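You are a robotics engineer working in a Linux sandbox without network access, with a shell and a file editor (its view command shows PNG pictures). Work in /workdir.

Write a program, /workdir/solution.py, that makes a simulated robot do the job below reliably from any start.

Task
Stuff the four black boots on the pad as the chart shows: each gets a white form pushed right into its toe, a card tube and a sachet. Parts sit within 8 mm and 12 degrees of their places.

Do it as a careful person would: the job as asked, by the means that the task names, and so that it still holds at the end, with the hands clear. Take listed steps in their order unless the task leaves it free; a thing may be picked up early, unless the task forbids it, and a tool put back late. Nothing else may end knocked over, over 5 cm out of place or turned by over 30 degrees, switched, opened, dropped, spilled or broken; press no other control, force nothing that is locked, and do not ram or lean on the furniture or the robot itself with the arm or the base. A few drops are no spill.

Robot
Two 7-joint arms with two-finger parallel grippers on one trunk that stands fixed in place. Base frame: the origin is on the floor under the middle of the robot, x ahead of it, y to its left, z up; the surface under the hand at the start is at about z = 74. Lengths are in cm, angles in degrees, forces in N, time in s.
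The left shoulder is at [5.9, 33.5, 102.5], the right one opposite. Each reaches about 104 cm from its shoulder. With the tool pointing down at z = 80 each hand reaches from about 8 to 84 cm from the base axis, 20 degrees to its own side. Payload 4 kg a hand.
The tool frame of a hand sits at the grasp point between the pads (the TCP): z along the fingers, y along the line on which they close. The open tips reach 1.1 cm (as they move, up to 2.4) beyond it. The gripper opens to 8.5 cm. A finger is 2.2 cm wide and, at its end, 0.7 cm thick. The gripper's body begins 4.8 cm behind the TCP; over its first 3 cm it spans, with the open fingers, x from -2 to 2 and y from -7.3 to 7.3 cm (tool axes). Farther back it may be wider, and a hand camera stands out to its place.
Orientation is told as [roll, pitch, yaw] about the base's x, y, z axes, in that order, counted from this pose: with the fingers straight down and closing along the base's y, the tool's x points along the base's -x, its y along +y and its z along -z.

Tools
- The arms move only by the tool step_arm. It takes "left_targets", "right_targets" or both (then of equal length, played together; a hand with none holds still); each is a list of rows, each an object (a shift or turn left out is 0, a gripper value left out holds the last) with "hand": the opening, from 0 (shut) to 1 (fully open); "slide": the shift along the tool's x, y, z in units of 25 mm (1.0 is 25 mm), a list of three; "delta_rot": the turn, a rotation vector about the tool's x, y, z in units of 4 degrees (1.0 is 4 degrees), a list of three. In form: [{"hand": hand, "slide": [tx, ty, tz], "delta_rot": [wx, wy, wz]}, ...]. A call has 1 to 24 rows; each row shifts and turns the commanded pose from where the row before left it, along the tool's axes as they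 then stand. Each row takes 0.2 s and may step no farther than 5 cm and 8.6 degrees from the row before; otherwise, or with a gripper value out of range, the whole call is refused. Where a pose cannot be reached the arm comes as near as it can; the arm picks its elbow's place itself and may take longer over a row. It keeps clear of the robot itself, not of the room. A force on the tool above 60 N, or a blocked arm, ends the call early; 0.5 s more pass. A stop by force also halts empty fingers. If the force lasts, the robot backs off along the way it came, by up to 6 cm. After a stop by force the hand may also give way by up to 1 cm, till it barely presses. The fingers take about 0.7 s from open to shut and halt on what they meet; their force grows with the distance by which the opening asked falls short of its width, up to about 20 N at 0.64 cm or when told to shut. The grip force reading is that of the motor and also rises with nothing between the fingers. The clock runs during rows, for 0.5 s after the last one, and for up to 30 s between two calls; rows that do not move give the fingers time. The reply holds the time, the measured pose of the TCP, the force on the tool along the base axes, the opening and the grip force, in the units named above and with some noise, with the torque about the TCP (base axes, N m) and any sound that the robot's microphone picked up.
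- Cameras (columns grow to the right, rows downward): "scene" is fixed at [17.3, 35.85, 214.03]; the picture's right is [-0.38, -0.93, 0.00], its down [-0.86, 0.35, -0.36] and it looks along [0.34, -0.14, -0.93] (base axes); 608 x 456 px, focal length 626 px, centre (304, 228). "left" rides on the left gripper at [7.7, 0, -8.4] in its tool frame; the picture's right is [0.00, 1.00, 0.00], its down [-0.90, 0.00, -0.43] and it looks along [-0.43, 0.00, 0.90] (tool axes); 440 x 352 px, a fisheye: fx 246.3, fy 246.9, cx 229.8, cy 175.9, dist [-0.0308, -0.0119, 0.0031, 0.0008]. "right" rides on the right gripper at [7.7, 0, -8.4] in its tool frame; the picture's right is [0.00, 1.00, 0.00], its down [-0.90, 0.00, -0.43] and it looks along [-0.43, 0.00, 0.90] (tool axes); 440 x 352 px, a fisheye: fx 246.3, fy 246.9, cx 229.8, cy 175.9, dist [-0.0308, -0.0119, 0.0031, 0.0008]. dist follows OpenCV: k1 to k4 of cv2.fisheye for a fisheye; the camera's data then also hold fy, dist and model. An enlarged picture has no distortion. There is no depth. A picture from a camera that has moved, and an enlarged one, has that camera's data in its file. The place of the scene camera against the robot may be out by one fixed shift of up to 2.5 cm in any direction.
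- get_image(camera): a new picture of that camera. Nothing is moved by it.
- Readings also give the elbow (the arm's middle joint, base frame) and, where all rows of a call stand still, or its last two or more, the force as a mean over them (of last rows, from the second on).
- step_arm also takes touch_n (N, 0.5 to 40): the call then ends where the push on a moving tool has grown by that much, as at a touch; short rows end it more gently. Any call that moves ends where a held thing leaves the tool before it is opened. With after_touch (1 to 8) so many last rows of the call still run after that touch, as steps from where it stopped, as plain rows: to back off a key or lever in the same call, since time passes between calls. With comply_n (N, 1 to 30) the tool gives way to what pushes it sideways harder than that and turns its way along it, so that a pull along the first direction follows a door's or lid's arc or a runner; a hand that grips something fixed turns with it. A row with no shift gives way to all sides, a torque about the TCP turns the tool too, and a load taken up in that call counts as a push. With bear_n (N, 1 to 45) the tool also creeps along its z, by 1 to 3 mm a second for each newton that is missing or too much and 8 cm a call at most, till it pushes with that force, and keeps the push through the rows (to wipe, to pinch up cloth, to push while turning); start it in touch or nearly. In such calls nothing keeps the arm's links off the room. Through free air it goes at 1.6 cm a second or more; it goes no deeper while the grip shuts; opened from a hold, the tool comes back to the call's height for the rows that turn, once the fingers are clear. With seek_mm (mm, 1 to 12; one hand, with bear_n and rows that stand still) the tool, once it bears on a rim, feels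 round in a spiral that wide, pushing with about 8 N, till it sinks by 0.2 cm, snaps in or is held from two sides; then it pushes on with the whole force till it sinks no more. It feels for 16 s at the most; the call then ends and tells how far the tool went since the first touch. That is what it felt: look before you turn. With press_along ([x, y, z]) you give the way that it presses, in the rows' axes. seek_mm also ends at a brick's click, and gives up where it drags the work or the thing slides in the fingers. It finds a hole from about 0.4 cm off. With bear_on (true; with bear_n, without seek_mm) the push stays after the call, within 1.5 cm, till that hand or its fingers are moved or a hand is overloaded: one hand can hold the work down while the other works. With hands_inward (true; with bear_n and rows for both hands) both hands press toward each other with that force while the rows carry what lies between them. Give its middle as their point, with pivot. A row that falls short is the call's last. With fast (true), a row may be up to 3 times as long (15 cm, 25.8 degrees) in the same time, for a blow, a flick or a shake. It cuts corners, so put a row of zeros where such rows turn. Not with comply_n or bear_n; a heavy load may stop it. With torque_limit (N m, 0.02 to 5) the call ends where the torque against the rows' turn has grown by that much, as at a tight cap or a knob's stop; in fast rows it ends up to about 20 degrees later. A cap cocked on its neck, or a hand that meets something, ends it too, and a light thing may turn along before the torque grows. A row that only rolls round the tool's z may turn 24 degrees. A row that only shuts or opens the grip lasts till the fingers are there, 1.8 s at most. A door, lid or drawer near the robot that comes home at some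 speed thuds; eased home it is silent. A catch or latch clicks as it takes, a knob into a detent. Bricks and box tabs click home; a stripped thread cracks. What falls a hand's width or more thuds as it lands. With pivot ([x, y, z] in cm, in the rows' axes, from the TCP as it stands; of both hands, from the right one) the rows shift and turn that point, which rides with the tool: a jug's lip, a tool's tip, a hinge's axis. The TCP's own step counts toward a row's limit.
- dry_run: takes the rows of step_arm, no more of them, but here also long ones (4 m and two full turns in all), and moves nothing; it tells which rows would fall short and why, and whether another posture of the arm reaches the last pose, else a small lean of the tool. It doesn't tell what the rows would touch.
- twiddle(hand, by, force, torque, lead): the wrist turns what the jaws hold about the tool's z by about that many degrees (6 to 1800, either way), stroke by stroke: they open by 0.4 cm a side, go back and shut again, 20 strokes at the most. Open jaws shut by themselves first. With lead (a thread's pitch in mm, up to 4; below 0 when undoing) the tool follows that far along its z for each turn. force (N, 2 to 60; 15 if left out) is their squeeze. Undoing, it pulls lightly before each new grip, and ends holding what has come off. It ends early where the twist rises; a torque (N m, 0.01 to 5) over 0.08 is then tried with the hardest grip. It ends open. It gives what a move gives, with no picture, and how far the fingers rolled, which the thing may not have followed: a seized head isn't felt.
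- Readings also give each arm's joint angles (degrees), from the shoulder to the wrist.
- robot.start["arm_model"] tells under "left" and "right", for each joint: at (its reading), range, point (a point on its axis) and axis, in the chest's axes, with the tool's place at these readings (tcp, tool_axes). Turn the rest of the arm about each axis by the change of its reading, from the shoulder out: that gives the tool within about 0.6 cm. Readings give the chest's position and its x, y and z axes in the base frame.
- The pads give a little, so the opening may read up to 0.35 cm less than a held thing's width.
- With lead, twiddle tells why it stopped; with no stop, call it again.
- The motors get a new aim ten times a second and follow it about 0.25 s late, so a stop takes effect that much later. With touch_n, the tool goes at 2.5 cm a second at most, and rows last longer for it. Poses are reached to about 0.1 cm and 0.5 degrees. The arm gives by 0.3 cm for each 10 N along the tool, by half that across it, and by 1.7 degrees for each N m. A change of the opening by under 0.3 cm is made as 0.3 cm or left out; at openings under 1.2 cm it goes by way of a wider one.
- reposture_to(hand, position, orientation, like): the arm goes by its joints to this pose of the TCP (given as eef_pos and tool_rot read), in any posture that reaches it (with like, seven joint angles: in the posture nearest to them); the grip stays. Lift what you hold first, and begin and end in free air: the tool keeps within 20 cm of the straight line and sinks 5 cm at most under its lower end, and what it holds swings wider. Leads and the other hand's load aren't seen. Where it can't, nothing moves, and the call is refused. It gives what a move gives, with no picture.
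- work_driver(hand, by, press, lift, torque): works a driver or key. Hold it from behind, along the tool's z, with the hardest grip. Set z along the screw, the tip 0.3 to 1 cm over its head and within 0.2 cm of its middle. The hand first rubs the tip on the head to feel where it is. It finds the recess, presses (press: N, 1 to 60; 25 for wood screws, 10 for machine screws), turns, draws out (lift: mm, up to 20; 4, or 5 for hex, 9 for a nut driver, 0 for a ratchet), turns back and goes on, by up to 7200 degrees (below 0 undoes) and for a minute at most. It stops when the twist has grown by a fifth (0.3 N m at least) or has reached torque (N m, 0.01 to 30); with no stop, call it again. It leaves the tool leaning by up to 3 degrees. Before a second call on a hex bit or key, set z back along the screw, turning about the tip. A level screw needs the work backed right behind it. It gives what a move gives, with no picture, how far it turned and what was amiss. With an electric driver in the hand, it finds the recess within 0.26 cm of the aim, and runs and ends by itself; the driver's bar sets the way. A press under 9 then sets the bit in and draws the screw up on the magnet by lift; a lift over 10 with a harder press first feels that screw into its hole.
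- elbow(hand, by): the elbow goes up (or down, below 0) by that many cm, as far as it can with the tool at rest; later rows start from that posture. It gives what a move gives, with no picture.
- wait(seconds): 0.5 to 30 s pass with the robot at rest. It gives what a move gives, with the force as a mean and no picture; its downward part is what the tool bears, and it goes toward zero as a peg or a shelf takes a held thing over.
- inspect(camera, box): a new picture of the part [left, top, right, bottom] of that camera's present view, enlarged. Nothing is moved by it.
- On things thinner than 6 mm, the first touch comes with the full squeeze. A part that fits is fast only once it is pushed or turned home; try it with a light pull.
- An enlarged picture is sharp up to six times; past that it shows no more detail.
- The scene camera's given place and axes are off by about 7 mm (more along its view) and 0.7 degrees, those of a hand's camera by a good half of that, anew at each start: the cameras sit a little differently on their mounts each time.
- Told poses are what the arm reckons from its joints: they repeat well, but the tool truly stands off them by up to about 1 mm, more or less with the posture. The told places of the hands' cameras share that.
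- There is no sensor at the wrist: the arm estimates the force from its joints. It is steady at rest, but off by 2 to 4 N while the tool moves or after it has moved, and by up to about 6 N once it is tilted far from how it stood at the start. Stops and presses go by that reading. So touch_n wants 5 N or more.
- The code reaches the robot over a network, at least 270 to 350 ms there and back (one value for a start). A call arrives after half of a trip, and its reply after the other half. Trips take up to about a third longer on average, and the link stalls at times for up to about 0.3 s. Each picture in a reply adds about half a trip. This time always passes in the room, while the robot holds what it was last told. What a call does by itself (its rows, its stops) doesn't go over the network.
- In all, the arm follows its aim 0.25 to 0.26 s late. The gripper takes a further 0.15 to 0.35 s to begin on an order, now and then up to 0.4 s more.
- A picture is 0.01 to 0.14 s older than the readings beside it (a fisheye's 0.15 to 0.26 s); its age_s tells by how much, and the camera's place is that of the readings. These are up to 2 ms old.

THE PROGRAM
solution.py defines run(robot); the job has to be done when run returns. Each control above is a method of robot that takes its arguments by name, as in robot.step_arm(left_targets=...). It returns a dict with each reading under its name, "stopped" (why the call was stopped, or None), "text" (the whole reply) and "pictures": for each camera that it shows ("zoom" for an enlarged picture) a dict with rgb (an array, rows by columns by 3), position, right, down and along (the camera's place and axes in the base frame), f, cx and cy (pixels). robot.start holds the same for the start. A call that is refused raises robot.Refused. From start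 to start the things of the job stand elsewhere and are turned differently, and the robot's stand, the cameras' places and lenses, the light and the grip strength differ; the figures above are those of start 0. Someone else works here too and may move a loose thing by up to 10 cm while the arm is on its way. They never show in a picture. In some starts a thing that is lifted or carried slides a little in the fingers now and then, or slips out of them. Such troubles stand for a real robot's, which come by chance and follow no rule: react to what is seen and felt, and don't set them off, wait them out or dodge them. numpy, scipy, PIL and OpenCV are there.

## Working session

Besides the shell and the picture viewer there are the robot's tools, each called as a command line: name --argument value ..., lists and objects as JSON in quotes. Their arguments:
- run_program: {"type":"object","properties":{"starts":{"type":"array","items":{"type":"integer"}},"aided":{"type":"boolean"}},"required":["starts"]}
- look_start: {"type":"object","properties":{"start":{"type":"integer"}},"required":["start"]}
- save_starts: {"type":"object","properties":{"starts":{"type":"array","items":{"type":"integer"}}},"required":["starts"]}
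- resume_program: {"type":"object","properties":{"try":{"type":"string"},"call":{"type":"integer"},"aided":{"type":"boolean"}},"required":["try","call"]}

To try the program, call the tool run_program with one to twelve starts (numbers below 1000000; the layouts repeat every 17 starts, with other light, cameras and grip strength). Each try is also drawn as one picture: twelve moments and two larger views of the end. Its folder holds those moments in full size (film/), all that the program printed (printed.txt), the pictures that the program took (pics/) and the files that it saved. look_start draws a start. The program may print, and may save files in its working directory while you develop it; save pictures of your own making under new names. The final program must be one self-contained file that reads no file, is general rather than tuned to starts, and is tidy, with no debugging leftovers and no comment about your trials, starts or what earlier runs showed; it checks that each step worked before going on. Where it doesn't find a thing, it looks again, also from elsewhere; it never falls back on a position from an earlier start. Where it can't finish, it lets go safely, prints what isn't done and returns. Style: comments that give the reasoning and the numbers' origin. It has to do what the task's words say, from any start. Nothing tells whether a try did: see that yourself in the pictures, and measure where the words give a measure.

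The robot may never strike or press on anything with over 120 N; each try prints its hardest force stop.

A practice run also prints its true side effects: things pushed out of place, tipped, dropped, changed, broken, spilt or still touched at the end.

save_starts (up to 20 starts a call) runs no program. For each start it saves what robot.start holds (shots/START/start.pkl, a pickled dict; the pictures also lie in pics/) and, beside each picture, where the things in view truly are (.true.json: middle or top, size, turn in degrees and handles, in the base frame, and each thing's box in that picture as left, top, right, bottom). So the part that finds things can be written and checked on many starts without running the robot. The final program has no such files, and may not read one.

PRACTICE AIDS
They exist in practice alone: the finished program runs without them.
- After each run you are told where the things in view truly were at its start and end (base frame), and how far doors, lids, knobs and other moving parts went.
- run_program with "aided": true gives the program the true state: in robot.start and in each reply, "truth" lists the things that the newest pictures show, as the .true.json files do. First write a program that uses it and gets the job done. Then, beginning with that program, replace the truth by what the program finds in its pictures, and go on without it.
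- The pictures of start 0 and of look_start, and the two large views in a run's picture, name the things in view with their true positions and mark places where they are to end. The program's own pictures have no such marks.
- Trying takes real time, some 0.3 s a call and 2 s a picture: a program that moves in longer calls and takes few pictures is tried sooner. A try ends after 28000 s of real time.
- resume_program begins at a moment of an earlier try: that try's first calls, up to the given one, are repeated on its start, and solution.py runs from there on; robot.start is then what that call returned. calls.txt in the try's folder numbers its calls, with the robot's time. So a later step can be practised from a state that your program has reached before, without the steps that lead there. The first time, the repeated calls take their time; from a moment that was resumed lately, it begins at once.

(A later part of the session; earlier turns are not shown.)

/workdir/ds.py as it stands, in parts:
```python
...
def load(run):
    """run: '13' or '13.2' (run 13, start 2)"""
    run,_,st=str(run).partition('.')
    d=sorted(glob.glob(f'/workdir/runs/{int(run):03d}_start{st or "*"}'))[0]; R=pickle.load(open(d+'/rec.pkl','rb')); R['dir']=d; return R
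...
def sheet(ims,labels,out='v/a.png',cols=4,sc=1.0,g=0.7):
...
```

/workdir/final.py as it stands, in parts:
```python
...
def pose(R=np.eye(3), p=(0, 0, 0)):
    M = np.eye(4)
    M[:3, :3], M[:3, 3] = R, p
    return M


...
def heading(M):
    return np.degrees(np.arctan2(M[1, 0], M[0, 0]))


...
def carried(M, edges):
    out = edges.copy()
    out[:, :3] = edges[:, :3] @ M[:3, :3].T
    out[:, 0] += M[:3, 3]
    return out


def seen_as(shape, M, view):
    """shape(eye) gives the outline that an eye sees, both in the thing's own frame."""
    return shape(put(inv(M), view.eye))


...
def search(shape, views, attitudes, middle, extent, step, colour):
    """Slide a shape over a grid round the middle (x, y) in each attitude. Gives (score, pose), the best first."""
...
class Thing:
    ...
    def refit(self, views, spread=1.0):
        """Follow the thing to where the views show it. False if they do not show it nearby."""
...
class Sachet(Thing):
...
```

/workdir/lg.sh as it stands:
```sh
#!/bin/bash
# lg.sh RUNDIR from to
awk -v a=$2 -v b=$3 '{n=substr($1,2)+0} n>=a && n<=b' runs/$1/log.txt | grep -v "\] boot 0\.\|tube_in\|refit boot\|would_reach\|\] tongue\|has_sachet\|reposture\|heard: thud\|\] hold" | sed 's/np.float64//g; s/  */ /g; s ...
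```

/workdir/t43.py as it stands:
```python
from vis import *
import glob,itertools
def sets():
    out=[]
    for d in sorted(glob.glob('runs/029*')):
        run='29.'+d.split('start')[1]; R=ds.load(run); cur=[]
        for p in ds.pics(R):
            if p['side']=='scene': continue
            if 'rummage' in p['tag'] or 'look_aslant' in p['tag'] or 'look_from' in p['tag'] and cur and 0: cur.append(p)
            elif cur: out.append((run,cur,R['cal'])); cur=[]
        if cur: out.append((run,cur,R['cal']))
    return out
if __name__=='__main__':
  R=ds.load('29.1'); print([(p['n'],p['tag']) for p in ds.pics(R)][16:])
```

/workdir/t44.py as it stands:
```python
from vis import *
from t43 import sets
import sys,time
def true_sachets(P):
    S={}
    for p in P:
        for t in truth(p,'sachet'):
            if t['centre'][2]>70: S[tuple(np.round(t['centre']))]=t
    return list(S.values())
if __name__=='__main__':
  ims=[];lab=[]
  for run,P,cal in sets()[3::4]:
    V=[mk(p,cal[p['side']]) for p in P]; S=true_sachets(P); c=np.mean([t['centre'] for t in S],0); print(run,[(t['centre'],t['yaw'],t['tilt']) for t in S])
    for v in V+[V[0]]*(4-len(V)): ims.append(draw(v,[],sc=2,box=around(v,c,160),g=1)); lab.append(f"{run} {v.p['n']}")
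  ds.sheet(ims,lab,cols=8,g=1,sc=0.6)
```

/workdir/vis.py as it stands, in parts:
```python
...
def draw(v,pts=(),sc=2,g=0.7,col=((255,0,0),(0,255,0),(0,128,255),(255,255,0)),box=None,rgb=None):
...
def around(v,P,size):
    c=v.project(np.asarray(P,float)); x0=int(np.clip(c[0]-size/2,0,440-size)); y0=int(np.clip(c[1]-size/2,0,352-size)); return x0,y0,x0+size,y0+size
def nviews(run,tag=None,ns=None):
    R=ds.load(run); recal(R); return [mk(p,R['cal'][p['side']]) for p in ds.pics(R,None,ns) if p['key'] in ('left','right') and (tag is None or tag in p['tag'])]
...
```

```bash
cd /workdir && cat vis.py ds.py | head -80; cat t46.py; ./lg.sh 030_start7 735 1121 220
```

```text
from final import *
import ds,pickle,os
np.set_printoptions(suppress=True,precision=2,linewidth=170)
RUNS=['12','13.1','13.2','13.3','13.4','14.19','14.5','14.6','14.7','14.8','14.9']
def mk(p,seat=()):
    rd=p['read']; s=p['side']; T=pose(Rotation.from_euler('xyz',rd[s+'_tool_rot'],degrees=True).as_matrix(),rd[s+'_eef_pos'])@DOWN
    v=View(dict(p,position=put(T,CAMERA[:3,3])),p['read'][p['side']+'_finger_gap'],*seat); v.p=p; return v
def six(M): return np.r_[M[:3,3],turn_of(M)]
def mounts(R,fresh=False):
    f=R['dir']+'/mounts.pkl'
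    if os.path.exists(f) and not fresh: return pickle.load(open(f,'rb'))
    out={}
    for side in ('left','right'):
        V=[mk(p) for p in ds.pics(R,'survey'+side)]; out[side]=calibrate(V)
    pickle.dump(out,open(f,'wb')); return out
def views(run,*tags):
    R=ds.load(run); m=mounts(R); return [mk(p,m[p['side']]) for t in tags for p in ds.pics(R,t) if p['side']!='scene']
def truth(p,name,near=None):
    c=[t for t in p['truth'] if name in t['name']]
    return c if near is None else min(c,key=lambda t:norm(np.subtract(t['centre'][:len(near)],near)))
def draw(v,pts=(),sc=2,g=0.7,col=((255,0,0),(0,255,0),(0,128,255),(255,255,0)),box=None,rgb=None):
    im=(255*((v.rgb if rgb is None else rgb)/255.)**g).astype(np.uint8); o=np.zeros(2)
    if box is not None:
        x0,y0,x1,y1=[int(a) for a in box]; x0=max(x0,0);y0=max(y0,0); im=im[y0:y1,x0:x1]; o=np.array([x0,y0])
    im=cv2.resize(im,None,fx=sc,fy=sc,interpolation=cv2.INTER_CUBIC)
    for P,c in zip(pts,col):
        if len(P)==0: continue
        for q in (v.project(P) if P.shape[-1]==3 else P).reshape(-1,2): cv2.circle(im,tuple(((q-o+.5)*sc*4-2).round().astype(int).tolist()),4,c,-1,cv2.LINE_AA,2)
    return im
def around(v,P,size):
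    c=v.project(np.asarray(P,float)); x0=int(np.clip(c[0]-size/2,0,440-size)); y0=int(np.clip(c[1]-size/2,0,352-size)); return x0,y0,x0+size,y0+size
def nviews(run,tag=None,ns=None):
    R=ds.load(run); recal(R); return [mk(p,R['cal'][p['side']]) for p in ds.pics(R,None,ns) if p['key'] in ('left','right') and (tag is None or tag in p['tag'])]
def recal(R):
    """runs before 029 were calibrated on the told camera place"""
    if int(R['dir'].split('/')[-1][:3])>=29: return
    f=R['dir']+'/cal2.pkl'
    if not os.path.exists(f):
        pickle.dump({s:calibrate(V) if (V:=[mk(p) for p in ds.pics(R) if 'survey' in p['tag'] and p['side']==s]) else R['cal'][s] for s in ('left','right')},open(f,'wb'))
    R['cal']=pickle.load(open(f,'rb'))
import pickle,cv2,numpy as np,glob,sys
def load(run):
    """run: '13' or '13.2' (run 13, start 2)"""
    run,_,st=str(run).partition('.')
    d=sorted(glob.glob(f'/workdir/runs/{int(run):03d}_start{st or "*"}'))[0]; R=pickle.load(open(d+'/rec.pkl','rb')); R['dir']=d; return R
def pics(R,tag=None,ns=None):
    out=[]
    for e in R['log']:
        if e['pics'] and (tag is None or e['tag'].startswith(tag)) and (ns is None or e['n'] in ns):
            for k,p in e['pics'].items(): out.append(dict(p,n=e['n'],tag=e['tag'],truth=e['truth'],read=e['read'],side=e['kw'].get('camera'),key=k))
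    return out
def sheet(ims,labels,out='v/a.png',cols=4,sc=1.0,g=0.7):
    L=[]
    for im,l in zip(ims,labels):
        im=(255*(im/255.)**g).astype(np.uint8)
        if sc!=1: im=cv2.resize(im,None,fx=sc,fy=sc,interpolation=cv2.INTER_CUBIC if sc>1 else cv2.INTER_AREA)
        im=np.ascontiguousarray(im[...,::-1]); cv2.putText(im,l,(3,14),0,0.5,(0,255,255),1); L.append(im)
    H=max(i.shape[0] for i in L);W=max(i.shape[1] for i in L); M=np.zeros(((len(L)+cols-1)//cols*H,cols*W,3),np.uint8)
    for k,i in enumerate(L): M[k//cols*H:k//cols*H+i.shape[0],k%cols*W:k%cols*W+i.shape[1]]=i
    cv2.imwrite('/workdir/'+out,M)
if __name__=='__main__':
    P=[]; a=sys.argv[2]
    for run in sys.argv[1].split(','):
        R=load(run)
        if a[0].isdigit():
            ns=set()
            for part in a.split(','):
                lo,_,hi=part.partition('-'); ns|=set(range(int(lo),int(hi or lo)+1))
            Q=pics(R,ns=ns)
        else:
            Q=[]
            for t in a.split(','):
                t,_,k=t.partition(':'); q=pics(R,t); Q+=q[int(k):][:1] if k else q
        P+=[dict(p,run=run) for p in Q]
    sheet([p['rgb'] for p in P],[f"{p['run']} {p['n']} {p['tag']}" for p in P],cols=int(sys.argv[3]) if len(sys.argv)>3 else 4,sc=float(sys.argv[4]) if len(sys.argv)>4 else 0.9,g=float(sys.argv[5]) if len(sys.argv)>5 else 0.7)
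from vis import *
from t43 import sets
from t44 import true_sachets
A=sets(); O=pickle.load(open('cands.pkl','rb')); seen=set()
for (run,P,cal),(out,t) in zip(A,O):
    S=true_sachets(P); line=''
    for t in S:
        if (run,tuple(t['centre'])) in seen: continue
        seen.add((run,tuple(t['centre'])))
        near=sorted([o for o in out if norm(put(o[3],(0,0,2.6))-t['centre'])<1.5],key=lambda o:-o[4])
        d=lambda o:f"g{o[0]} {o[4]:.2f} dz{put(o[3],(0,0,2.6))[2]-t['centre'][2]:.1f} t{np.degrees(np.arccos(abs(o[3][2,2]))):.0f} n{np.degrees(np.arcsin(abs(o[3][2,1]))):.0f} y{(heading(o[3])-t['yaw']+90)%180-90:.0f}"
        if t['tilt'] or t['centre'][2]!=77.1 or len(seen)%5==0: print(run,P[0]['n'],t['centre'][2],t['tilt'],'|',' | '.join(d(o) for o in near[:3]))
[743] refit rack 0.69 [51.36 -21.12 76. ] 104.3 
[746] refit rack 0.61 [51.31 -21.12 76. ] 104.5 
[749] took sachet right gap 0.76 tilt 0
[752] DROPPED sachet 4 0 1
[752] PRINT Trouble: the sachet slipped out.
[772] rummage [47.4 -17.85 84.06] sachet[52.8 -17. 77.2]0.72[-0.08 0.03 1. ] sachet[54.6 -23.9 77.2]0.71[-0.04 0.01 1. ] sachet[49.7 -25.2 76.9]0.67[0. 0. 1.] sachet[47.2 -17.7 78.8]0.66[0. 0. 1.]
[779] refit rack 0.68 [51.31 -21.14 76. ] 104.6 
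[782] took sachet right gap 0.76 tilt 0
[797] sachet_lean 13 0.10
[797] RESULT sachet_step True t 1739.0
[808] bring_sachet.approach said: ['left hand out of reach, approached as far as the arm can: row 1 (row 1: joint 1 at its end (1 is at the shoulder); short by 1.7 cm and 5.0 degrees)']
[808] PRINT Trouble: the arm was stopped.
[810] recover said: ['left hand out of reach, approached as far as the arm can: row 2 (row 2: joint 1 at its end (1 is at the shoulder); short by 0.8 cm and 0.0 degrees)']
[813] rummage.unwind said: ['left hand out of reach, approached as far as the arm can: row 1 (row 1: joint 1 at its end (1 is at the shoulder); short by 1.9 cm and 0.0 degrees)']
[830] rummage [52.8 -16.97 77.21] sachet[49.7 -25.2 77.2]0.70[0.01 -0.01 1. ] sachet[54.6 -23.9 77.2]0.66[-0.09 0.03 1. ] sachet[52.8 -17.1 76.6]0.62[-0.14 0.05 0.99]
[841] refit rack 0.71 [51.37 -21.13 76. ] 104.4 
[844] took sachet left gap 0.76 tilt 9
[847] DROPPED sachet 8 5 0.4
[847] PRINT Trouble: the sachet slipped out.
[866] rummage [52.56 -17.12 86.51] sachet[59.4 -16.4 74.4]0.71[-0.02 1. 0.02] sachet[49.8 -25.2 77.3]0.69[-0.01 0.02 1. ] sachet[54.5 -23.9 76.9]0.68[0. 0. 1.] sachet[37.8 -27.2 77.3]0.58[-0.28 0.21 0.94]
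[878] PRINT Trouble: the sachet is not between the fingers.
[911] rummage [37.84 -27.21 77.27] sachet[49.7 -25.2 77.4]0.75[0.03 -0.04 1. ] sachet[54.5 -23.9 77.5]0.65[-0. 0.14 0.99]
[922] refit rack 0.68 [51.28 -21.19 76. ] 104.3 
[925] took sachet left gap 0.76 tilt 14
[936] sachet_lean 14 1.00
[936] RESULT sachet_step True t 2088.5
[943] refit rack 0.80 [51.34 -21.11 76. ] 103.9 
[946] took sachet left gap 0.76 tilt 16
[949] DROPPED sachet 3 10 4
[949] PRINT Trouble: the sachet slipped out.
[971] rummage [52.63 -21.7 83.74] sachet[59.4 -16.4 74.4]0.73[-0.01 1. 0.03] sachet[53.2 -25.6 77.9]0.68[-1. -0.07 -0.03] sachet[37.8 -30.7 77.3]0.57[-0.3 0.19 0.94]
[983] PRINT Trouble: the sachet is not between the fingers.
[1002] rummage [37.75 -30.68 77.34] sachet[53.3 -25.7 78. ]0.77[-1. 0.01 -0.01]
[1013] refit rack 0.80 [51.4 -21.19 76. ] 104.2 
[1016] took sachet left gap 0.76 tilt 45
[1020] PRINT Trouble: the tube is not where it was.
[1041] rummage [53.41 -25.74 78.04] sachet[59.4 -16.4 74.4]0.75[-0.06 1. 0.02] sachet[53.4 -25.7 78.2]0.69[-1. -0.05 0.01]
[1052] refit rack 0.81 [51.4 -21.18 76. ] 104.3 
[1055] took sachet left gap 0.76 tilt 45
[1059] PRINT Trouble: the tube is not where it was.
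[1080] rummage [53.36 -25.68 78.18] sachet[59.4 -16.4 74.5]0.74[-0.1 0.99 0.03] sachet[53.4 -25.8 78.1]0.74[-1. -0.04 0.01]
[1093] refit rack 0.81 [51.36 -21.19 76. ] 104.4 
[1096] took sachet right gap 0.76 tilt 44
[1101] PRINT Trouble: the tube is not where it was.
[1120] rummage [53.35 -25.84 78.11] sachet[59.4 -16.5 74.5]0.76[-0.07 1. 0.03] sachet[53.4 -25.9 78.2]0.72[-1. -0.04 0.01]
[1120] RESULT sachet_step False t 2577.4
[1121] JUDGE boot 0.2 -1 | form [0.2 -0.1 0. ] t3 | tube [0.1 0.1 -0.1] t2 | sachet -
[1121] JUDGE boot 0.3 -1 | form [-0.1 -0.2 0. ] t3 | tube [0.1 0.2 -0.1] t1 | sachet -
[1121] JUDGE boot 0.2 -1 | form [-0. 0.1 0. ] t3 | tube [0.1 0.2 -0.1] t2 | sachet -
[1121] JUDGE boot 0.4 -2 | form - | tube [3.1 -0.6 -0.2] t177 | sachet -
```

```bash
cd /workdir && cat > t47.py <<'E'
from vis import *
import sys
run=sys.argv[1]; lo,hi=map(int,sys.argv[2].split('-')); P=np.array(eval(sys.argv[3]),float); size=int(sys.argv[4]) if len(sys.argv)>4 else 120
V=nviews(run,None,set(range(lo,hi+1)))
ds.sheet([draw(v,[P[None]],sc=360//size,g=1.0,box=around(v,P,size)) for v in V],[str(v.p['n'])+v.p['side'] for v in V],cols=4,g=1.0)
print([(t['name'],t['centre'],t['tilt'],t['yaw']) for t in V[-1].p['truth'] if 'sachet' in t['name']])
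E
python t47.py 30.4 683-757 "(38,-11.2,75.3)"
```

```text
[('silica gel sachet', [41.0, 3.9, 80.3], 2, -179.0), ('silica gel sachet', [40.6, 14.4, 80.3], 15, -178.0), ('silica gel sachet', [39.0, -9.6, 74.4], 90, -81.0)]
```

View /workdir/v/a.png

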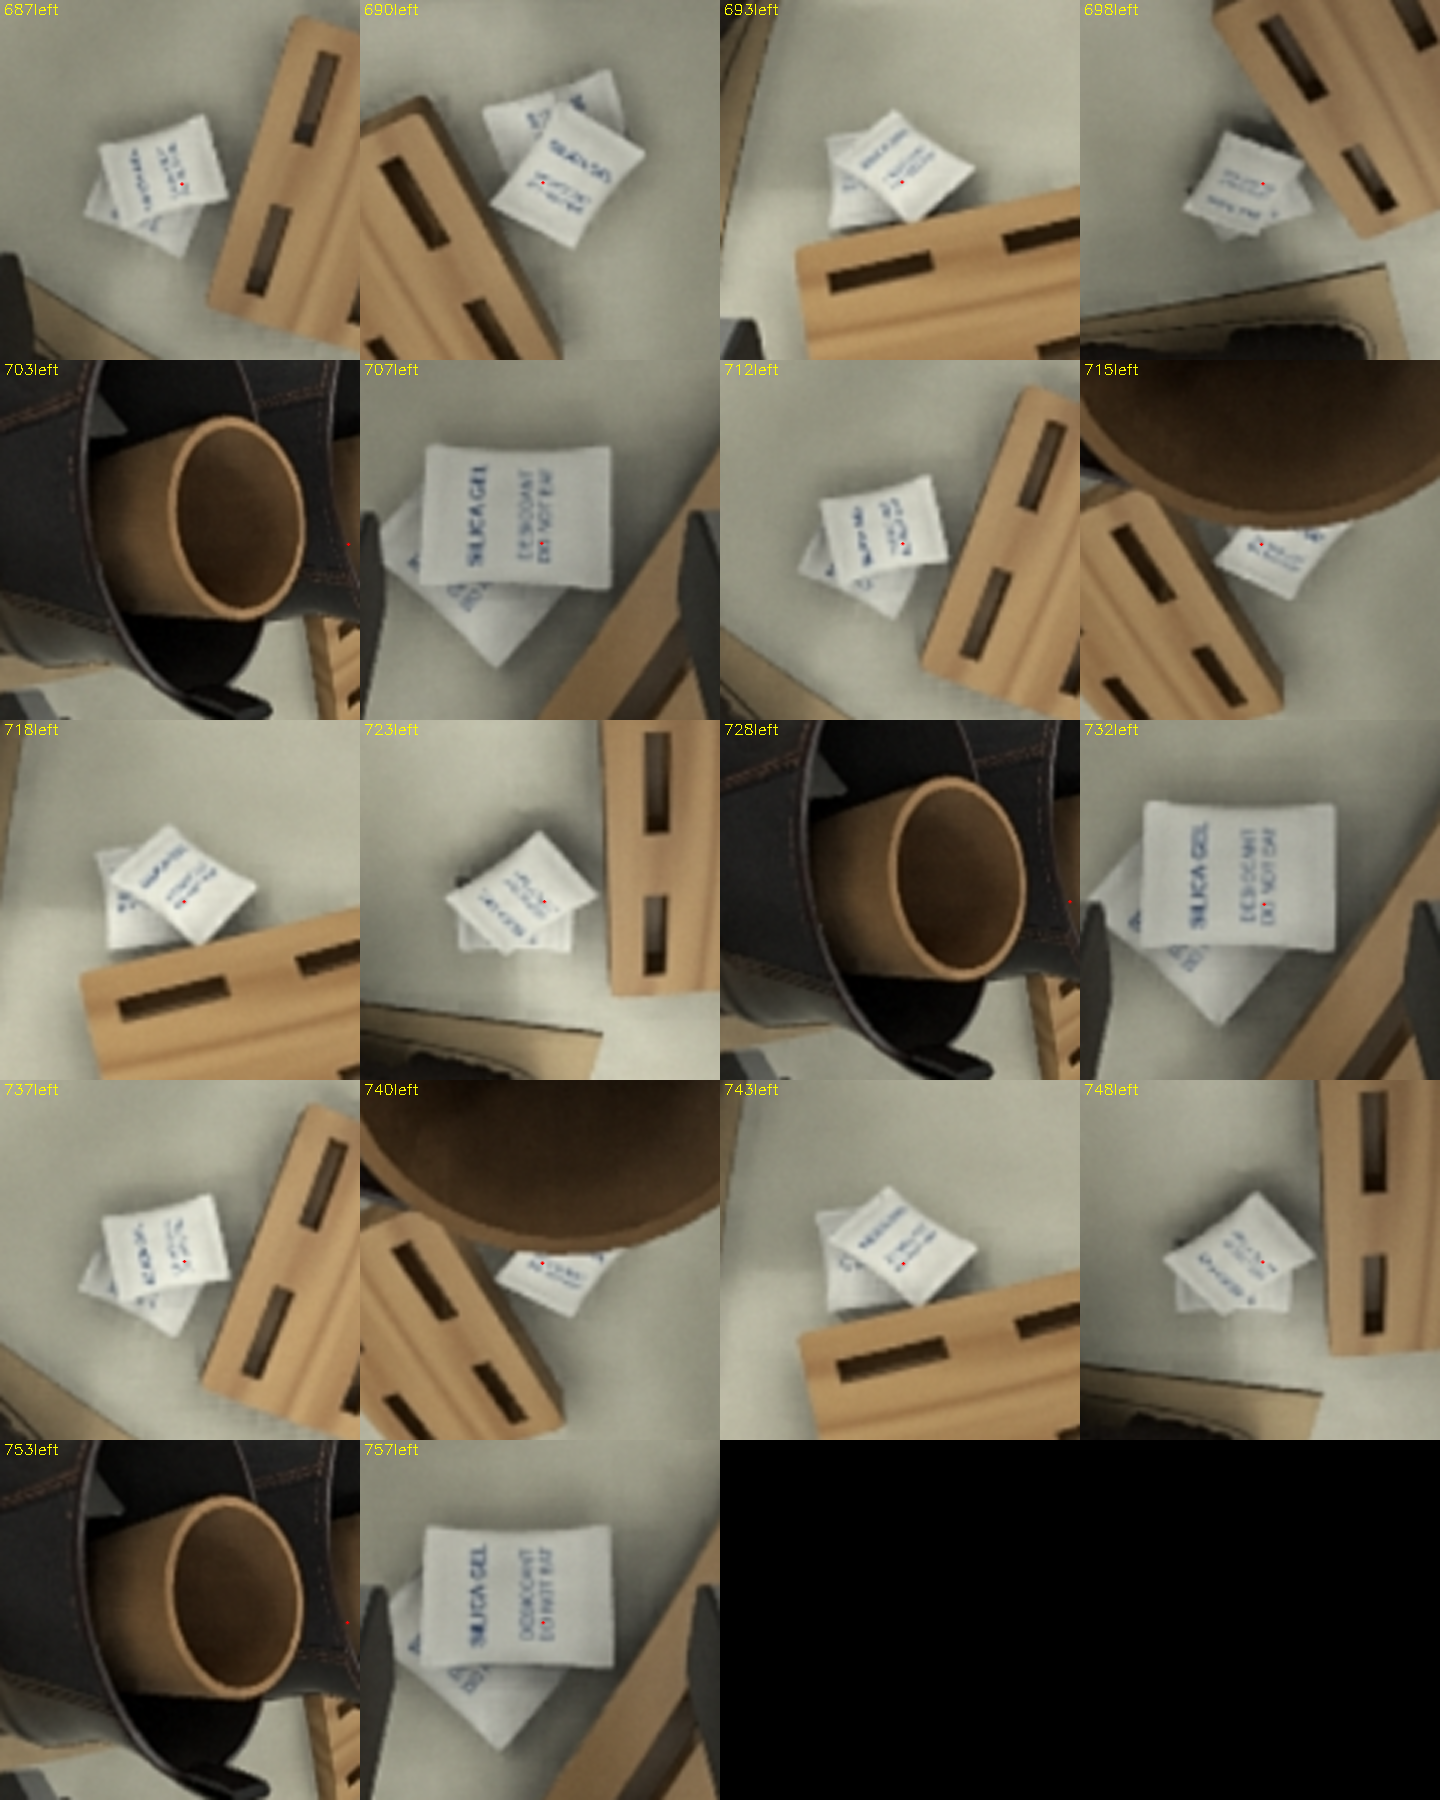

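```bash
cd /workdir && cat > t48.py <<'E'
from vis import *
import sys
run=sys.argv[1]; lo,hi=map(int,sys.argv[2].split('-')); P=np.array(eval(sys.argv[3]),float); size=120
V=nviews(run,'rummage',set(range(lo,hi+1)))
ims=[];lab=[]
c=[]
for g,att in enumerate(Sachet.fallen):
    for score,M in search(Sachet.shape,V,att,P,(4,4),0.9,None)[:2]:
        t=Sachet(M); t.refit(V,1.2); c.append((t.score,g,score,t))
c.sort(key=lambda x:-x[0])
for s,g,score,t in c[:8]: print(f'{s:.2f} g{g} search {score:.2f}',t.centre,t.pose[2,:3],round(heading(t.pose)))
for s,g,score,t in c[:3]:
    for v in V: ims.append(draw(v,[carried(t.pose,seen_as(t.shape,t.pose,v))[:,0]],sc=3,g=1.0,box=around(v,P,size))); lab.append(f'{s:.2f} g{g}')
ds.sheet(ims,lab,cols=len(V),g=1.0)
E
python t48.py 30.4 683-698 "(38,-11.2,75.3)"
```

```text
0.62 g1 search 0.76 [ 38.02 -11.18  75.42] [ 0.07  0.99 -0.09] 51
0.62 g2 search 0.83 [ 38.05 -11.25  75.55] [-0.09  0.98  0.18] -129
0.61 g0 search 0.82 [39.01 -9.73 74.36] [0.07 1.   0.02] 98
0.54 g0 search 0.51 [ 37.6 -13.4  74.4] [0. 1. 0.] 150
0.46 g5 search 0.57 [ 38.5 -11.6  77.6] [-0.5   0.    0.87] 135
0.44 g6 search 0.52 [ 38.5 -11.6  77.4] [-0.87  0.    0.5 ] -45
0.43 g1 search 0.30 [ 38.5 -15.2  76.6] [0. 1. 0.] 30
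0.43 g7 search 0.69 [39.4 -9.8 76.1] [-1.  0.  0.] 135
```

View /workdir/v/a.png

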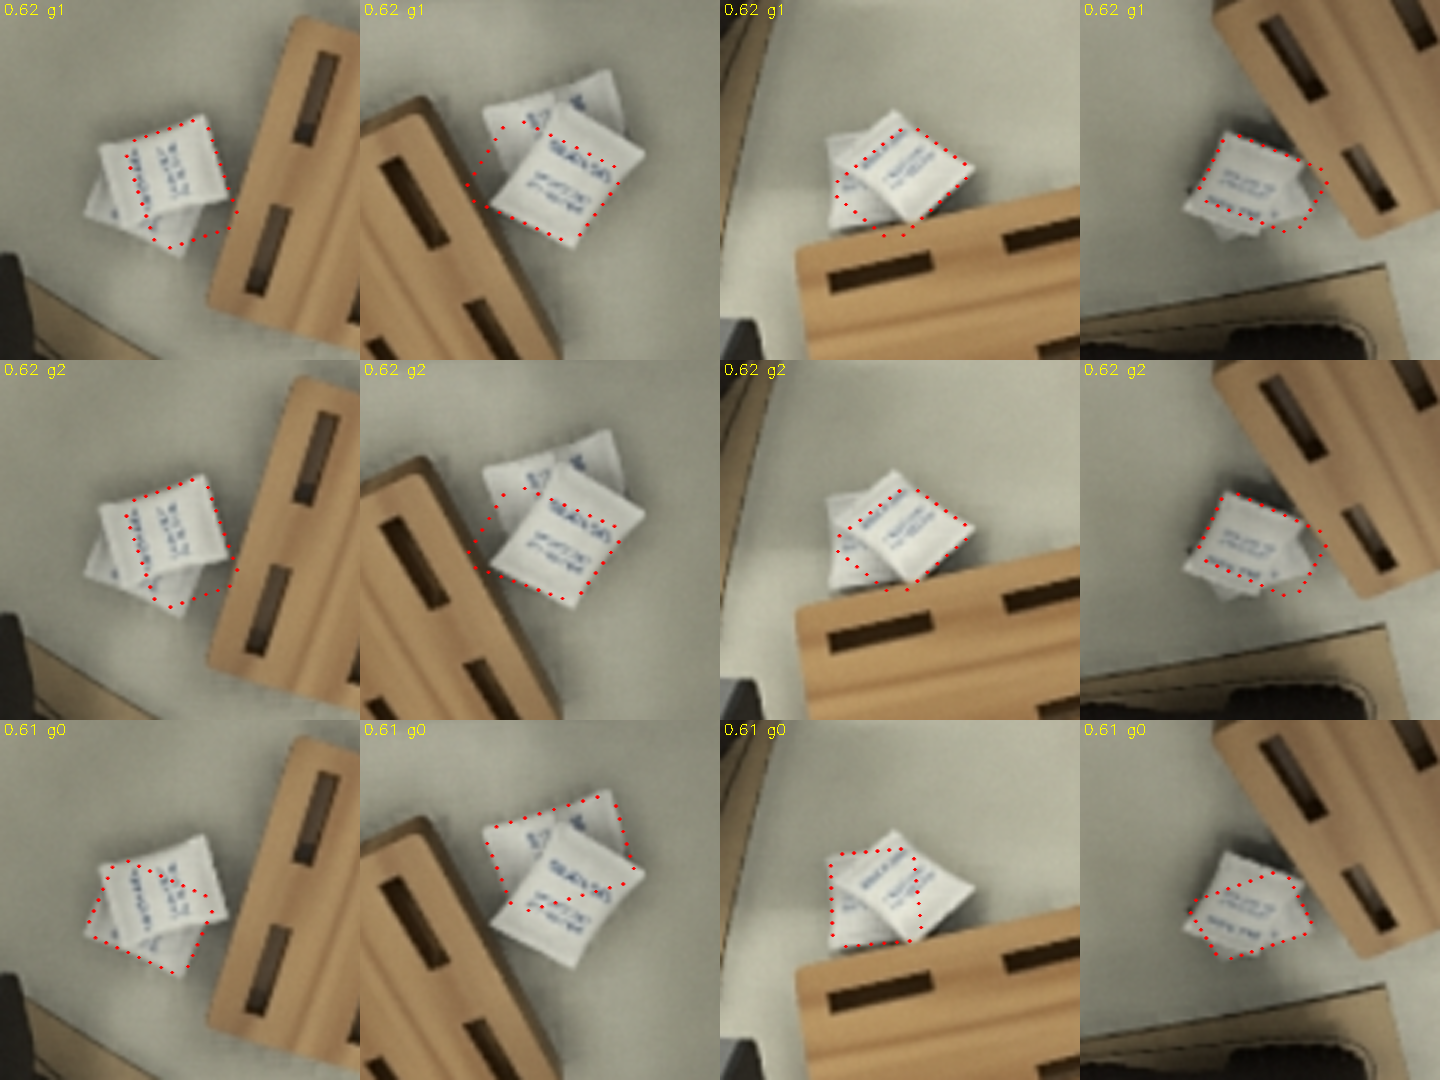

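```bash
cd /workdir && for s in 9 12; do echo == $s; a=$(grep "RESULT tube_step" runs/030_start$s/log.txt | tail -1 | sed 's/\[\([0-9]*\)\].*/\1/'); ./lg.sh 030_start$s $a 2000 200 | grep -v "refit rack"; done
```

```text
== 9
[613] RESULT tube_step True t 1551.0
[626] took sachet right gap 0.74 tilt 0
[629] DROPPED sachet 4 0 1
[629] PRINT Trouble: the sachet slipped out.
[654] took sachet right gap 0.74 tilt 0
[666] sachet_lean 21 0.25
[666] RESULT sachet_step True t 1644.2
[676] took sachet right gap 0.74 tilt 0
[679] DROPPED sachet 8 5 0.4
[679] PRINT Trouble: the sachet slipped out.
[695] rummage [49.6 -16.96 86.84] sachet[52.6 -15.4 75.8]0.75[-0.02 0.77 0.64] sachet[45.5 -19.3 77. ]0.69[-0.03 0. 1. ] sachet[47. -10. 78.8]0.62[0. 0. 1.]
[709] took sachet right gap 0.74 tilt 0
[720] sachet_lean 23 0.10
[720] RESULT sachet_step True t 1773.5
[734] took sachet left gap 0.74 tilt 2
[737] DROPPED sachet 3 10 4
[737] PRINT Trouble: the sachet slipped out.
[753] rummage [45.02 -16.69 83.41] sachet[46.3 -12.4 76.4]0.81[0.02 1. 0.02] sachet[52.6 -15.4 75.6]0.72[-0.02 0.78 0.62] sachet[30.5 -24.5 77.7]0.55[-1. 0.06 0.01]
[763] bring_sachet.take stopped: stopped in row 10 (left hand): the force on the tool changed by as much as was asked; the 
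[763] PRINT Trouble: the hand met something.
[773] recover.rummage said: ['left hand out of reach, approached as far as the arm can: row 1']
[782] bring_sachet.approach said: ['the left upper arm leant on something, up to 32 N']
[783] bring_sachet.approach said: ['the left upper arm leant on something, up to 33 N']
[785] PRINT Trouble: the sachet is not between the fingers.
[812] rummage [30.48 -24.53 77.75] sachet[46.2 -12.5 76.5]0.94[0.04 1. 0.03] sachet[44.1 -13.4 78.1]0.62[-0.98 0.1 -0.2 ]
[823] PRINT Trouble: the sachet is not between the fingers.
[839] rummage [44.01 -13.29 78.07] sachet[46.2 -12.4 76.6]0.88[0.03 1. 0.02] sachet[53.6 -14.9 75.2]0.78[0.02 0.89 -0.45]
[854] bring_sachet.take stopped: stopped in row 8 (left hand): the force on the tool changed by as much as was asked; the c
[854] PRINT Trouble: the hand met something.
[863] recover.rummage said: ['left hand out of reach, approached as far as the arm can: row 1']
[884] rummage [53.58 -14.92 75.21] sachet[44.9 -13. 76.6]0.83[-0.03 1. 0.01] sachet[53.9 -14.8 74.6]0.72[-0.07 1. -0. ]
[884] RESULT sachet_step False t 2178.5
[894] refit sachet 0.77 [44.83 -12.94 76.58] 137.3 err [-0.07 0.06] yaw -43.0 tilt 90
[897] took sachet left gap 3.78 tilt 41
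[908] sachet_lean 20 0.55
[908] RESULT sachet_step True t 2254.5
[909] JUDGE boot 0.3 -2 | form [0.1 0. 0. ] t3 | tube [0. 0.1 -0.1] t2 | sachet [0.3 0.4 -0.1] t178
[909] JUDGE boot 0.2 -2 | form [-0.1 -0.2 0. ] t3 | tube [-0. -0.3 -0.1] t1 | sachet -
[909] JUDGE boot 0.0 0 | form - | tube [0.1 0.1 -0.1] t2 | sachet -
[909] JUDGE boot 0.0 0 | form - | tube [0.1 -0.1 -0.1] t1 | sachet -
== 12
[442] RESULT tube_step True t 1033.7
[455] took sachet right gap 0.75 tilt 0
[458] DROPPED sachet 4 0 1
[458] PRINT Trouble: the sachet slipped out.
[478] rummage [34.39 -19.85 84.03] sachet[34.2 -19.9 78.7]0.66[0.01 -0.01 1. ] sachet[38.8 -27.6 76.9]0.64[0. 0. 1.] sachet[33.8 -26.7 76.9]0.64[0. 0. 1.] sachet[40. -20.6 76.9]0.59[0. 0. 1.]
[489] took sachet right gap 0.75 tilt 1
[500] sachet_lean 14 0.10
[500] RESULT sachet_step True t 1158.3
[510] took sachet right gap 0.75 tilt 0
[513] DROPPED sachet 8 5 0.4
[513] PRINT Trouble: the sachet slipped out.
[528] rummage [39.86 -20.26 86.72] sachet[43. -20.7 75.7]0.75[0. 0.77 0.64] sachet[38.8 -27.5 77. ]0.68[-0. 0. 1.] sachet[33.8 -26.7 76.9]0.63[0. 0. 1.]
[538] took sachet right gap 0.75 tilt 0
[549] sachet_lean 24 0.55
[549] RESULT sachet_step True t 1279.0
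[559] took sachet right gap 0.75 tilt 0
[562] DROPPED sachet 3 10 4
[562] PRINT Trouble: the sachet slipped out.
[576] rummage [41.67 -27.9 83.33] sachet[43.1 -20.8 75.8]0.67[0.03 0.78 0.62]
[591] bring_sachet.take stopped: stopped in row 9 (left hand): the force on the tool changed by as much as was asked; the c
[591] PRINT Trouble: the hand met something.
[596] rummage.unwind said: ['left hand out of reach, approached as far as the arm can: row 8 (row 8: joint 3, 7 at its end (1 is at the shoulder); short by 3.8 cm and 1.0 degrees)']
[614] rummage [43.12 -20.7 75.8 ]
[633] rummage [34.05 -27.69 0. ]
[650] rummage [60.05 -27.69 0. ] sachet[44.2 -23.4 74.6]0.59[-0.11 0.99 -0.06]
[654] refit sachet 0.45 [44.16 -23.43 74.58] 60.6 err [0.16 -2.43] yaw -99.0 tilt 117
[654] PRINT Trouble: the sachet is not where it was.
[668] rummage [44.16 -23.43 74.58] sachet[44.7 -23.8 75.8]0.62[-0.13 0.75 0.65]
[685] bring_sachet.take stopped: stopped in row 10 (left hand): the force on the tool changed by as much as was asked; the 
[685] PRINT Trouble: the hand met something.
[693] recover.rummage said: ['left hand out of reach, approached as far as the arm can: row 1']
[710] rummage [44.74 -23.76 75.85] sachet[35.6 -14.5 75. ]0.63[-0.52 0.86 0.02]
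[714] PRINT Trouble: no arm gets at the sachet.
[715] RESULT sachet_step False t 1761.9
[719] PRINT Trouble: no arm gets at the sachet.
[720] RESULT sachet_step False t 1768.2
[721] JUDGE boot 0.0 0 | form [-0. 0.1 0. ] t3 | tube [0.2 0. -0.1] t2 | sachet -
[721] JUDGE boot 0.2 0 | form [-0.1 -0.2 0. ] t3 | tube [-0.1 -0.2 -0.1] t1 | sachet -
[721] JUDGE boot 0.1 0 | form [0.1 0. 0. ] t3 | tube [0.1 0. -0.1] t2 | sachet [0.4 -0.2 -0.1] t5
[721] JUDGE boot 0.0 0 | form - | tube [0. -0.3 -0.1] t179 | sachet [0.2 -0.2 -0.1] t2
```

```bash
cd /workdir && python - <<'E'
import pickle,numpy as np,glob
np.set_printoptions(suppress=True,precision=2,linewidth=170)
s=pickle.load(open(glob.glob('shots/0/start.pkl')[0],'rb'))
for side in ('left','right'):
    m=s['arm_model'][side]
    for k in ('at','range','point','axis'): print(side,k,np.array(m[k]).round(2).tolist())
E
grep -l "leant" runs/*/log.txt; grep -h "leant" runs/*/log.txt | cut -c1-150 | head -20; grep -c "joint 1" runs/02[0-9]*/log.txt | grep -v ":0"
```

```text
left at [-10.66, 22.49, -54.65, 80.91, 18.21, 85.81, 136.7]
left range [[-175.0, 175.0], [-126.0, 126.0], [-175.0, 175.0], [2.0, 145.0], [-175.0, 175.0], [-117.0, 117.0], [-175.0, 175.0]]
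left point [[6.0, 33.0, -12.84], [5.9, 33.53, 0.0], [13.69, 35.64, 19.44], [21.2, 36.68, 39.08], [35.95, 22.0, 37.76], [43.64, 14.76, 36.99], [43.63, 14.73, 20.25]]
left axis [[0.0, 0.0, -1.0], [-0.18, 0.98, 0.0], [0.38, 0.07, 0.92], [0.63, 0.71, -0.31], [0.73, -0.68, -0.07], [0.68, 0.73, -0.0], [0.0, -0.0, -1.0]]
right at [-24.08, 30.42, -63.13, 79.04, 26.92, 86.46, 142.75]
right range [[-175.0, 175.0], [-126.0, 126.0], [-175.0, 175.0], [2.0, 145.0], [-175.0, 175.0], [-117.0, 117.0], [-175.0, 175.0]]
right point [[6.0, -33.0, -12.84], [5.78, -33.49, 0.0], [15.25, -38.42, 18.14], [24.64, -42.3, 36.57], [40.87, -29.25, 35.59], [49.28, -22.83, 34.95], [49.28, -22.81, 18.2]]
right axis [[0.0, 0.0, 1.0], [0.41, 0.91, 0.0], [-0.46, 0.21, -0.86], [-0.52, 0.73, 0.45], [-0.79, -0.6, 0.06], [-0.61, 0.8, -0.0], [-0.0, -0.0, 1.0]]
runs/028_start11/log.txt
runs/030_start9/log.txt
[417] bring_sachet.approach said: ['the left upper arm leant on something, up to 64 N', 'hardest press of base, trunk or arm so far: 53 N', 'stops so 
[418] recover.grip said: ['the left upper arm leant on something, up to 11 N', 'hardest press of base, trunk or arm so far: 53 N', 'stops so far: 1']
[419] recover said: ['the left upper arm leant on something, up to 8 N', 'hardest press of base, trunk or arm so far: 53 N', 'stops so far: 1']
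[782] bring_sachet.approach said: ['the left upper arm leant on something, up to 32 N']
[783] bring_sachet.approach said: ['the left upper arm leant on something, up to 33 N']
runs/020_start23/log.txt:2
runs/029_start1/log.txt:1
runs/029_start11/log.txt:1
```

```bash
cd /workdir && python - <<'E'
import ds,numpy as np,glob,pickle
np.set_printoptions(suppress=True,precision=1,linewidth=170)
R=ds.load('30.9')
for e in R['log']:
    if 776<=e['n']<=790: r=e['read']; print(e['n'],e['name'],e['tag'],r['left_eef_pos'],r['left_tool_rot'],r['left_elbow'],r['left_joint angles'],'R',r['right_eef_pos'],r['right_elbow'])
# main path: joint 1 and elbow extremes
for run in sorted(glob.glob('runs/0(19|20)*'.replace('(19|20)','19'))+glob.glob('runs/020*')):
    try: R=pickle.load(open(run+'/rec.pkl','rb'))
    except Exception as e: continue
    out=run
    for s in ('left','right'):
        J=np.array([e['read'][s+'_joint angles'] for e in R['log']]); E=np.array([e['read'][s+'_elbow'] for e in R['log']])
        k=1 if s=='left' else -1
        out+=f" {s} j1 {J[:,0].min():.0f}..{J[:,0].max():.0f} j2 {J[:,1].min():.0f}..{J[:,1].max():.0f} elbow y {(k*E[:,1]).min():.0f} z {E[:,2].min():.0f}"
    print(out)
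E
```

```text
776 step_arm tube_step.inspect [50.74, 14.26, 98.52] [-4.3, -25.4, -78.1] [38.71, 55.31, 116.9] [-32.3, 70.8, -108.6, 92.9, -120.1, -82.5, 11.5] R [35.95, -57.96, 112.05] [7.8, -34.4, 144.51]
777 step_arm tube_step.inspect [43.1, 28.96, 99.03] [0.0, 25.4, 173.8] [31.11, 61.29, 121.0] [-46.1, 64.6, -125.2, 125.5, -106.0, -97.0, 98.5] R [35.96, -57.95, 112.05] [7.8, -34.4, 144.51]
778 get_image tube_step.inspect [43.1, 28.96, 99.03] [0.0, 25.4, 173.8] [31.11, 61.29, 121.0] [-46.1, 64.6, -125.2, 125.5, -106.0, -97.0, 98.5] R [35.96, -57.95, 112.05] [7.8, -34.4, 144.51]
779 inspect sachet_step.zoom [43.1, 28.96, 99.03] [0.0, 25.4, 173.8] [31.11, 61.29, 121.0] [-46.1, 64.6, -125.2, 125.5, -106.0, -97.0, 98.5] R [35.96, -57.95, 112.05] [7.8, -34.4, 144.51]
780 dry_run approach.would_reach [43.1, 28.96, 99.03] [0.0, 25.4, 173.8] [31.11, 61.29, 121.0] [-46.1, 64.6, -125.2, 125.5, -106.0, -97.0, 98.5] R [35.96, -57.95, 112.05] [7.8, -34.4, 144.51]
781 step_arm bring_sachet.approach [30.13, -21.64, 92.9] [-6.5, -59.2, -77.3] [47.49, 29.29, 108.21] [6.7, 83.1, -93.9, 122.0, -48.1, -51.5, -66.5] R [35.96, -57.96, 112.05] [7.8, -34.4, 144.51]
782 step_arm bring_sachet.approach [30.32, -21.71, 84.88] [-5.0, -59.4, -78.7] [47.91, 29.09, 100.31] [6.9, 93.8, -86.6, 122.8, -34.0, -52.2, -67.2] R [35.92, -58.0, 112.02] [7.8, -34.4, 144.51]
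783 elbow bring_sachet.approach [30.15, -21.64, 84.49] [-6.4, -59.1, -77.4] [45.79, 26.41, 114.51] [10.8, 74.2, -66.4, 122.8, -16.3, -39.1, -101.8] R [35.97, -57.96, 112.02] [7.8, -34.4, 144.51]
784 step_arm bring_sachet.take [30.21, -21.61, 78.31] [-7.0, -58.8, -76.8] [47.18, 25.82, 107.51] [11.1, 83.9, -63.0, 121.0, -8.9, -41.9, -100.2] R [35.97, -57.97, 112.02] [7.8, -34.4, 144.51]
785 step_arm take.grip [30.14, -21.57, 78.37] [-7.0, -58.8, -76.8] [47.22, 25.81, 107.6] [11.1, 83.8, -63.0, 121.1, -9.0, -41.9, -100.2] R [35.97, -57.96, 112.02] [7.8, -34.4, 144.51]
786 step_arm recover.grip [30.14, -21.57, 78.36] [-7.1, -58.8, -76.8] [47.22, 25.81, 107.6] [11.1, 83.8, -63.0, 121.1, -9.0, -41.9, -100.2] R [35.97, -57.96, 112.02] [7.8, -34.4, 144.51]
787 step_arm recover [29.84, -19.02, 82.94] [-7.0, -58.8, -76.9] [46.62, 28.28, 112.61] [7.8, 76.9, -65.8, 126.5, -13.5, -41.3, -101.3] R [35.97, -57.96, 112.01] [7.8, -34.4, 144.51]
788 dry_run rummage.would_reach [29.84, -19.02, 82.94] [-7.0, -58.8, -76.9] [46.62, 28.28, 112.61] [7.8, 76.9, -65.8, 126.5, -13.5, -41.3, -101.3] R [35.97, -57.96, 112.01] [7.8, -34.4, 144.51]
789 step_arm recover.rummage [29.51, -20.57, 100.28] [33.6, 14.6, 172.8] [18.31, 23.29, 141.48] [40.5, 22.3, -28.6, 102.2, 8.2, 22.3, -58.9] R [35.97, -57.96, 112.02] [7.8, -34.4, 144.51]
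790 step_arm recover.rummage [29.13, -21.42, 98.06] [0.4, 25.6, 113.3] [21.1, 19.3, 139.3] [44.1, 29.5, -34.4, 91.5, 28.1, 40.2, -22.3] R [35.97, -57.97, 112.02] [7.8, -34.4, 144.51]
runs/019_start22 left j1 -131..36 j2 -14..112 elbow y 12 z 87 right j1 -7..64 j2 -13..56 elbow y 9 z 126
runs/019_start25 left j1 -125..44 j2 -14..103 elbow y 8 z 94 right j1 -44..78 j2 -13..53 elbow y 6 z 127
runs/019_start30 left j1 -122..43 j2 -14..110 elbow y 8 z 89 right j1 -77..51 j2 -15..58 elbow y 13 z 125
runs/019_start31 left j1 -168..-0 j2 -61..112 elbow y -1 z 87 right j1 -41..71 j2 -13..60 elbow y 9 z 124
runs/020_start23 left j1 -70..176 j2 -110..61 elbow y 2 z 89 right j1 -60..33 j2 -14..50 elbow y 18 z 130
runs/020_start24 left j1 -123..48 j2 -14..110 elbow y 6 z 88 right j1 -67..60 j2 -15..65 elbow y 7 z 121
runs/020_start25 left j1 -124..50 j2 -14..103 elbow y 4 z 94 right j1 -49..40 j2 -13..60 elbow y 17 z 124
runs/020_start26 left j1 -153..54 j2 -60..91 elbow y 4 z 103 right j1 -66..49 j2 -16..58 elbow y 13 z 125
```

```bash
cd /workdir && ./lg.sh 030_start9 130 420 200 | head -70
```

```text
[131] refit form 0.58 [66.58 67.95 77. ] 23.6 err [0.18 -0.15] yaw 24.0 tilt 3
[134] took form left gap 0.66 tilt 60
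[137] DROPPED form 14 20 0
[137] PRINT Trouble: the form slipped out.
[148] rummage [64.88 67.2 89.26] form[68.4 53.7 77. ]0.50[0. 0. 1.]
[156] refit form 0.56 [68.52 53.66 77. ] 1.4 err [0.12 -0.04] yaw 1.0 tilt 3
[158] refit form 0.59 [68.5 53.64 77. ] 0.9 err [0.1 -0.06] yaw 1.0 tilt 3
[161] took form left gap 0.66 tilt 64
[187] RESULT form_step True t 426.6
[204] rummage [39.86 61.28 0. ]
[218] rummage [65.83 62.47 0. ] form[60.2 65. 77. ]0.48[0. 0. 1.]
[222] refit form 0.55 [60.18 64.92 77. ] 26.3 err [0.18 -0.18] yaw 26.0 tilt 3
[224] refit form 0.51 [60.24 64.96 77. ] 26.2 err [0.24 -0.14] yaw 26.0 tilt 3
[227] took form left gap 0.66 tilt 61
[230] DROPPED form 12 35 0
[230] PRINT Trouble: the form slipped out.
[244] rummage [61.64 64.68 93.52] form[67.5 55. 76.9]0.59[-0.43 0.02 -0.9 ]
[252] refit form 0.41 [67.77 54.74 76.87] 86.2 err [0.36 -0.28] yaw 85.0 tilt 153
[254] PRINT Trouble: the form is not between the fingers.
[270] rummage [67.77 54.74 76.87] form[68.7 54.8 76.9]0.58[-0.43 -0.03 -0.9 ]
[278] refit form 0.36 [69.71 54.83 76.86] 80.3 err [1.11 -0.06] yaw 87.0 tilt 153
[280] PRINT Trouble: the form is not between the fingers.
[296] rummage [69.71 54.83 76.86] form[69.2 54.5 76.9]0.58[-0.43 -0.03 -0.9 ]
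[304] refit form 0.39 [69.05 54.72 76.88] 80.2 err [0.05 0.13] yaw 79.0 tilt 153
[306] PRINT Trouble: the form is not between the fingers.
[322] rummage [69.05 54.72 76.88] form[68.8 54.6 76.9]0.59[-0.43 -0.03 -0.9 ]
[328] refit form 0.54 [68.67 54.56 76.95] 79.2 err [0.04 -0.12] yaw 79.0 tilt 153
[330] PRINT Trouble: the form is not between the fingers.
[344] rummage [68.67 54.56 76.95] form[68.4 54.6 76.9]0.63[-0.43 -0.02 -0.9 ]
[344] RESULT form_step False t 864.1
[353] refit form 0.62 [68.47 54.72 76.89] 77.9 err [0.15 0.03] yaw 78.0 tilt 153
[355] PRINT Trouble: the form is not between the fingers.
[371] rummage [68.47 54.72 76.89] form[69. 54.5 76.9]0.63[-0.43 -0.02 -0.9 ]
[378] refit form 0.50 [69.02 54.41 76.89] 77.4 err [0.1 -0.17] yaw 78.0 tilt 153
[380] PRINT Trouble: the form is not between the fingers.
[394] rummage [69.02 54.41 76.89] form[68.8 54.6 76.9]0.59[-0.43 -0.02 -0.9 ]
[400] refit form 0.49 [68.72 54.48 76.88] 76.5 err [0.09 -0.2 ] yaw 77.0 tilt 153
[402] PRINT Trouble: the form is not between the fingers.
[416] rummage [68.72 54.48 76.88] form[68.4 54.7 76.9]0.62[-0.43 -0. -0.9 ]
```

```bash
cd /workdir && python - <<'E'
from vis import *
R=ds.load('30.9')
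for e in R['log']:
    if e['tag'].endswith('take.grip') and 240<e['n']<520: r=e['read']; print(e['n'],e['tag'],r['left_eef_pos'],r['left_tool_rot'],r['left_finger_gap'],r['left_finger_force'],r['left_ft_force'])
R=ds.load('30.4')
for e in R['log']:
    if e['tag'].endswith('take.grip') and e['n']<300: r=e['read']; print(e['n'],e['tag'],r['left_eef_pos'],r['left_tool_rot'],r['left_finger_gap'],r['left_finger_force'],r['left_ft_force'])
E
python ds.py 30.9 252,278,304,328,353,378,400,425 4 0.8
```

```text
254 take.grip [70.84, 50.79, 80.95] [6.9, -26.7, 85.1] 0.12 31.3 [-2.0, 0.9, 8.1]
280 take.grip [65.82, 50.96, 80.26] [-8.6, -19.3, 80.6] 0.12 31.8 [1.3, 0.9, 4.4]
306 take.grip [65.22, 50.71, 80.37] [-8.8, -19.2, 80.6] 0.12 30.9 [0.2, -1.0, 5.4]
330 take.grip [64.87, 50.64, 80.43] [8.3, 19.4, -101.1] 0.12 30.9 [0.2, -0.3, 4.1]
355 take.grip [70.9, 50.57, 80.71] [9.1, -11.6, 76.9] 0.12 31.1 [1.0, -1.2, 4.3]
380 take.grip [65.02, 50.59, 80.24] [9.2, 19.2, -101.7] 0.12 31.9 [2.1, -0.2, 4.3]
402 take.grip [64.65, 50.73, 80.23] [9.0, 19.4, -102.8] 0.12 31.6 [1.6, -1.5, 5.3]
425 take.grip [70.75, 49.64, 80.56] [-10.2, 41.2, -110.4] 0.12 31.5 [1.0, -1.6, 7.3]
450 take.grip [65.57, 51.57, 80.84] [-6.8, -11.4, 75.9] 0.12 30.9 [3.4, -1.7, 4.6]
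474 take.grip [66.29, -11.9, 90.08] [-0.1, 19.8, 165.0] 5.5 14.5 [0.9, 1.7, 2.2]
504 take.grip [66.6, -11.95, 90.15] [0.0, 19.9, 165.1] 5.38 10.8 [1.2, 1.0, 1.7]
73 take.grip [26.16, 54.35, 83.07] [-54.6, 32.7, 81.1] 0.68 35.3 [-0.6, 1.2, 0.0]
101 take.grip [28.82, 67.29, 82.85] [-57.6, 37.0, 65.3] 0.68 34.9 [-1.0, 0.3, 0.4]
132 take.grip [47.19, 55.24, 82.99] [-54.7, 32.5, 76.7] 0.68 35.4 [-0.7, 0.5, -0.6]
161 take.grip [42.29, 57.9, 83.12] [-51.8, 27.5, 66.5] 0.68 35.1 [-0.4, 0.1, 0.7]
192 take.grip [59.25, 64.78, 83.13] [-51.7, 27.5, 80.4] 0.68 35.5 [0.9, 0.8, 0.5]
216 take.grip [51.62, 72.45, 83.21] [41.8, 26.5, -141.6] 0.65 35.0 [-0.1, 0.6, 0.2]
250 take.grip [32.22, 61.59, 83.13] [-51.6, 27.6, 51.6] 0.68 35.0 [0.1, 1.5, 0.8]
```

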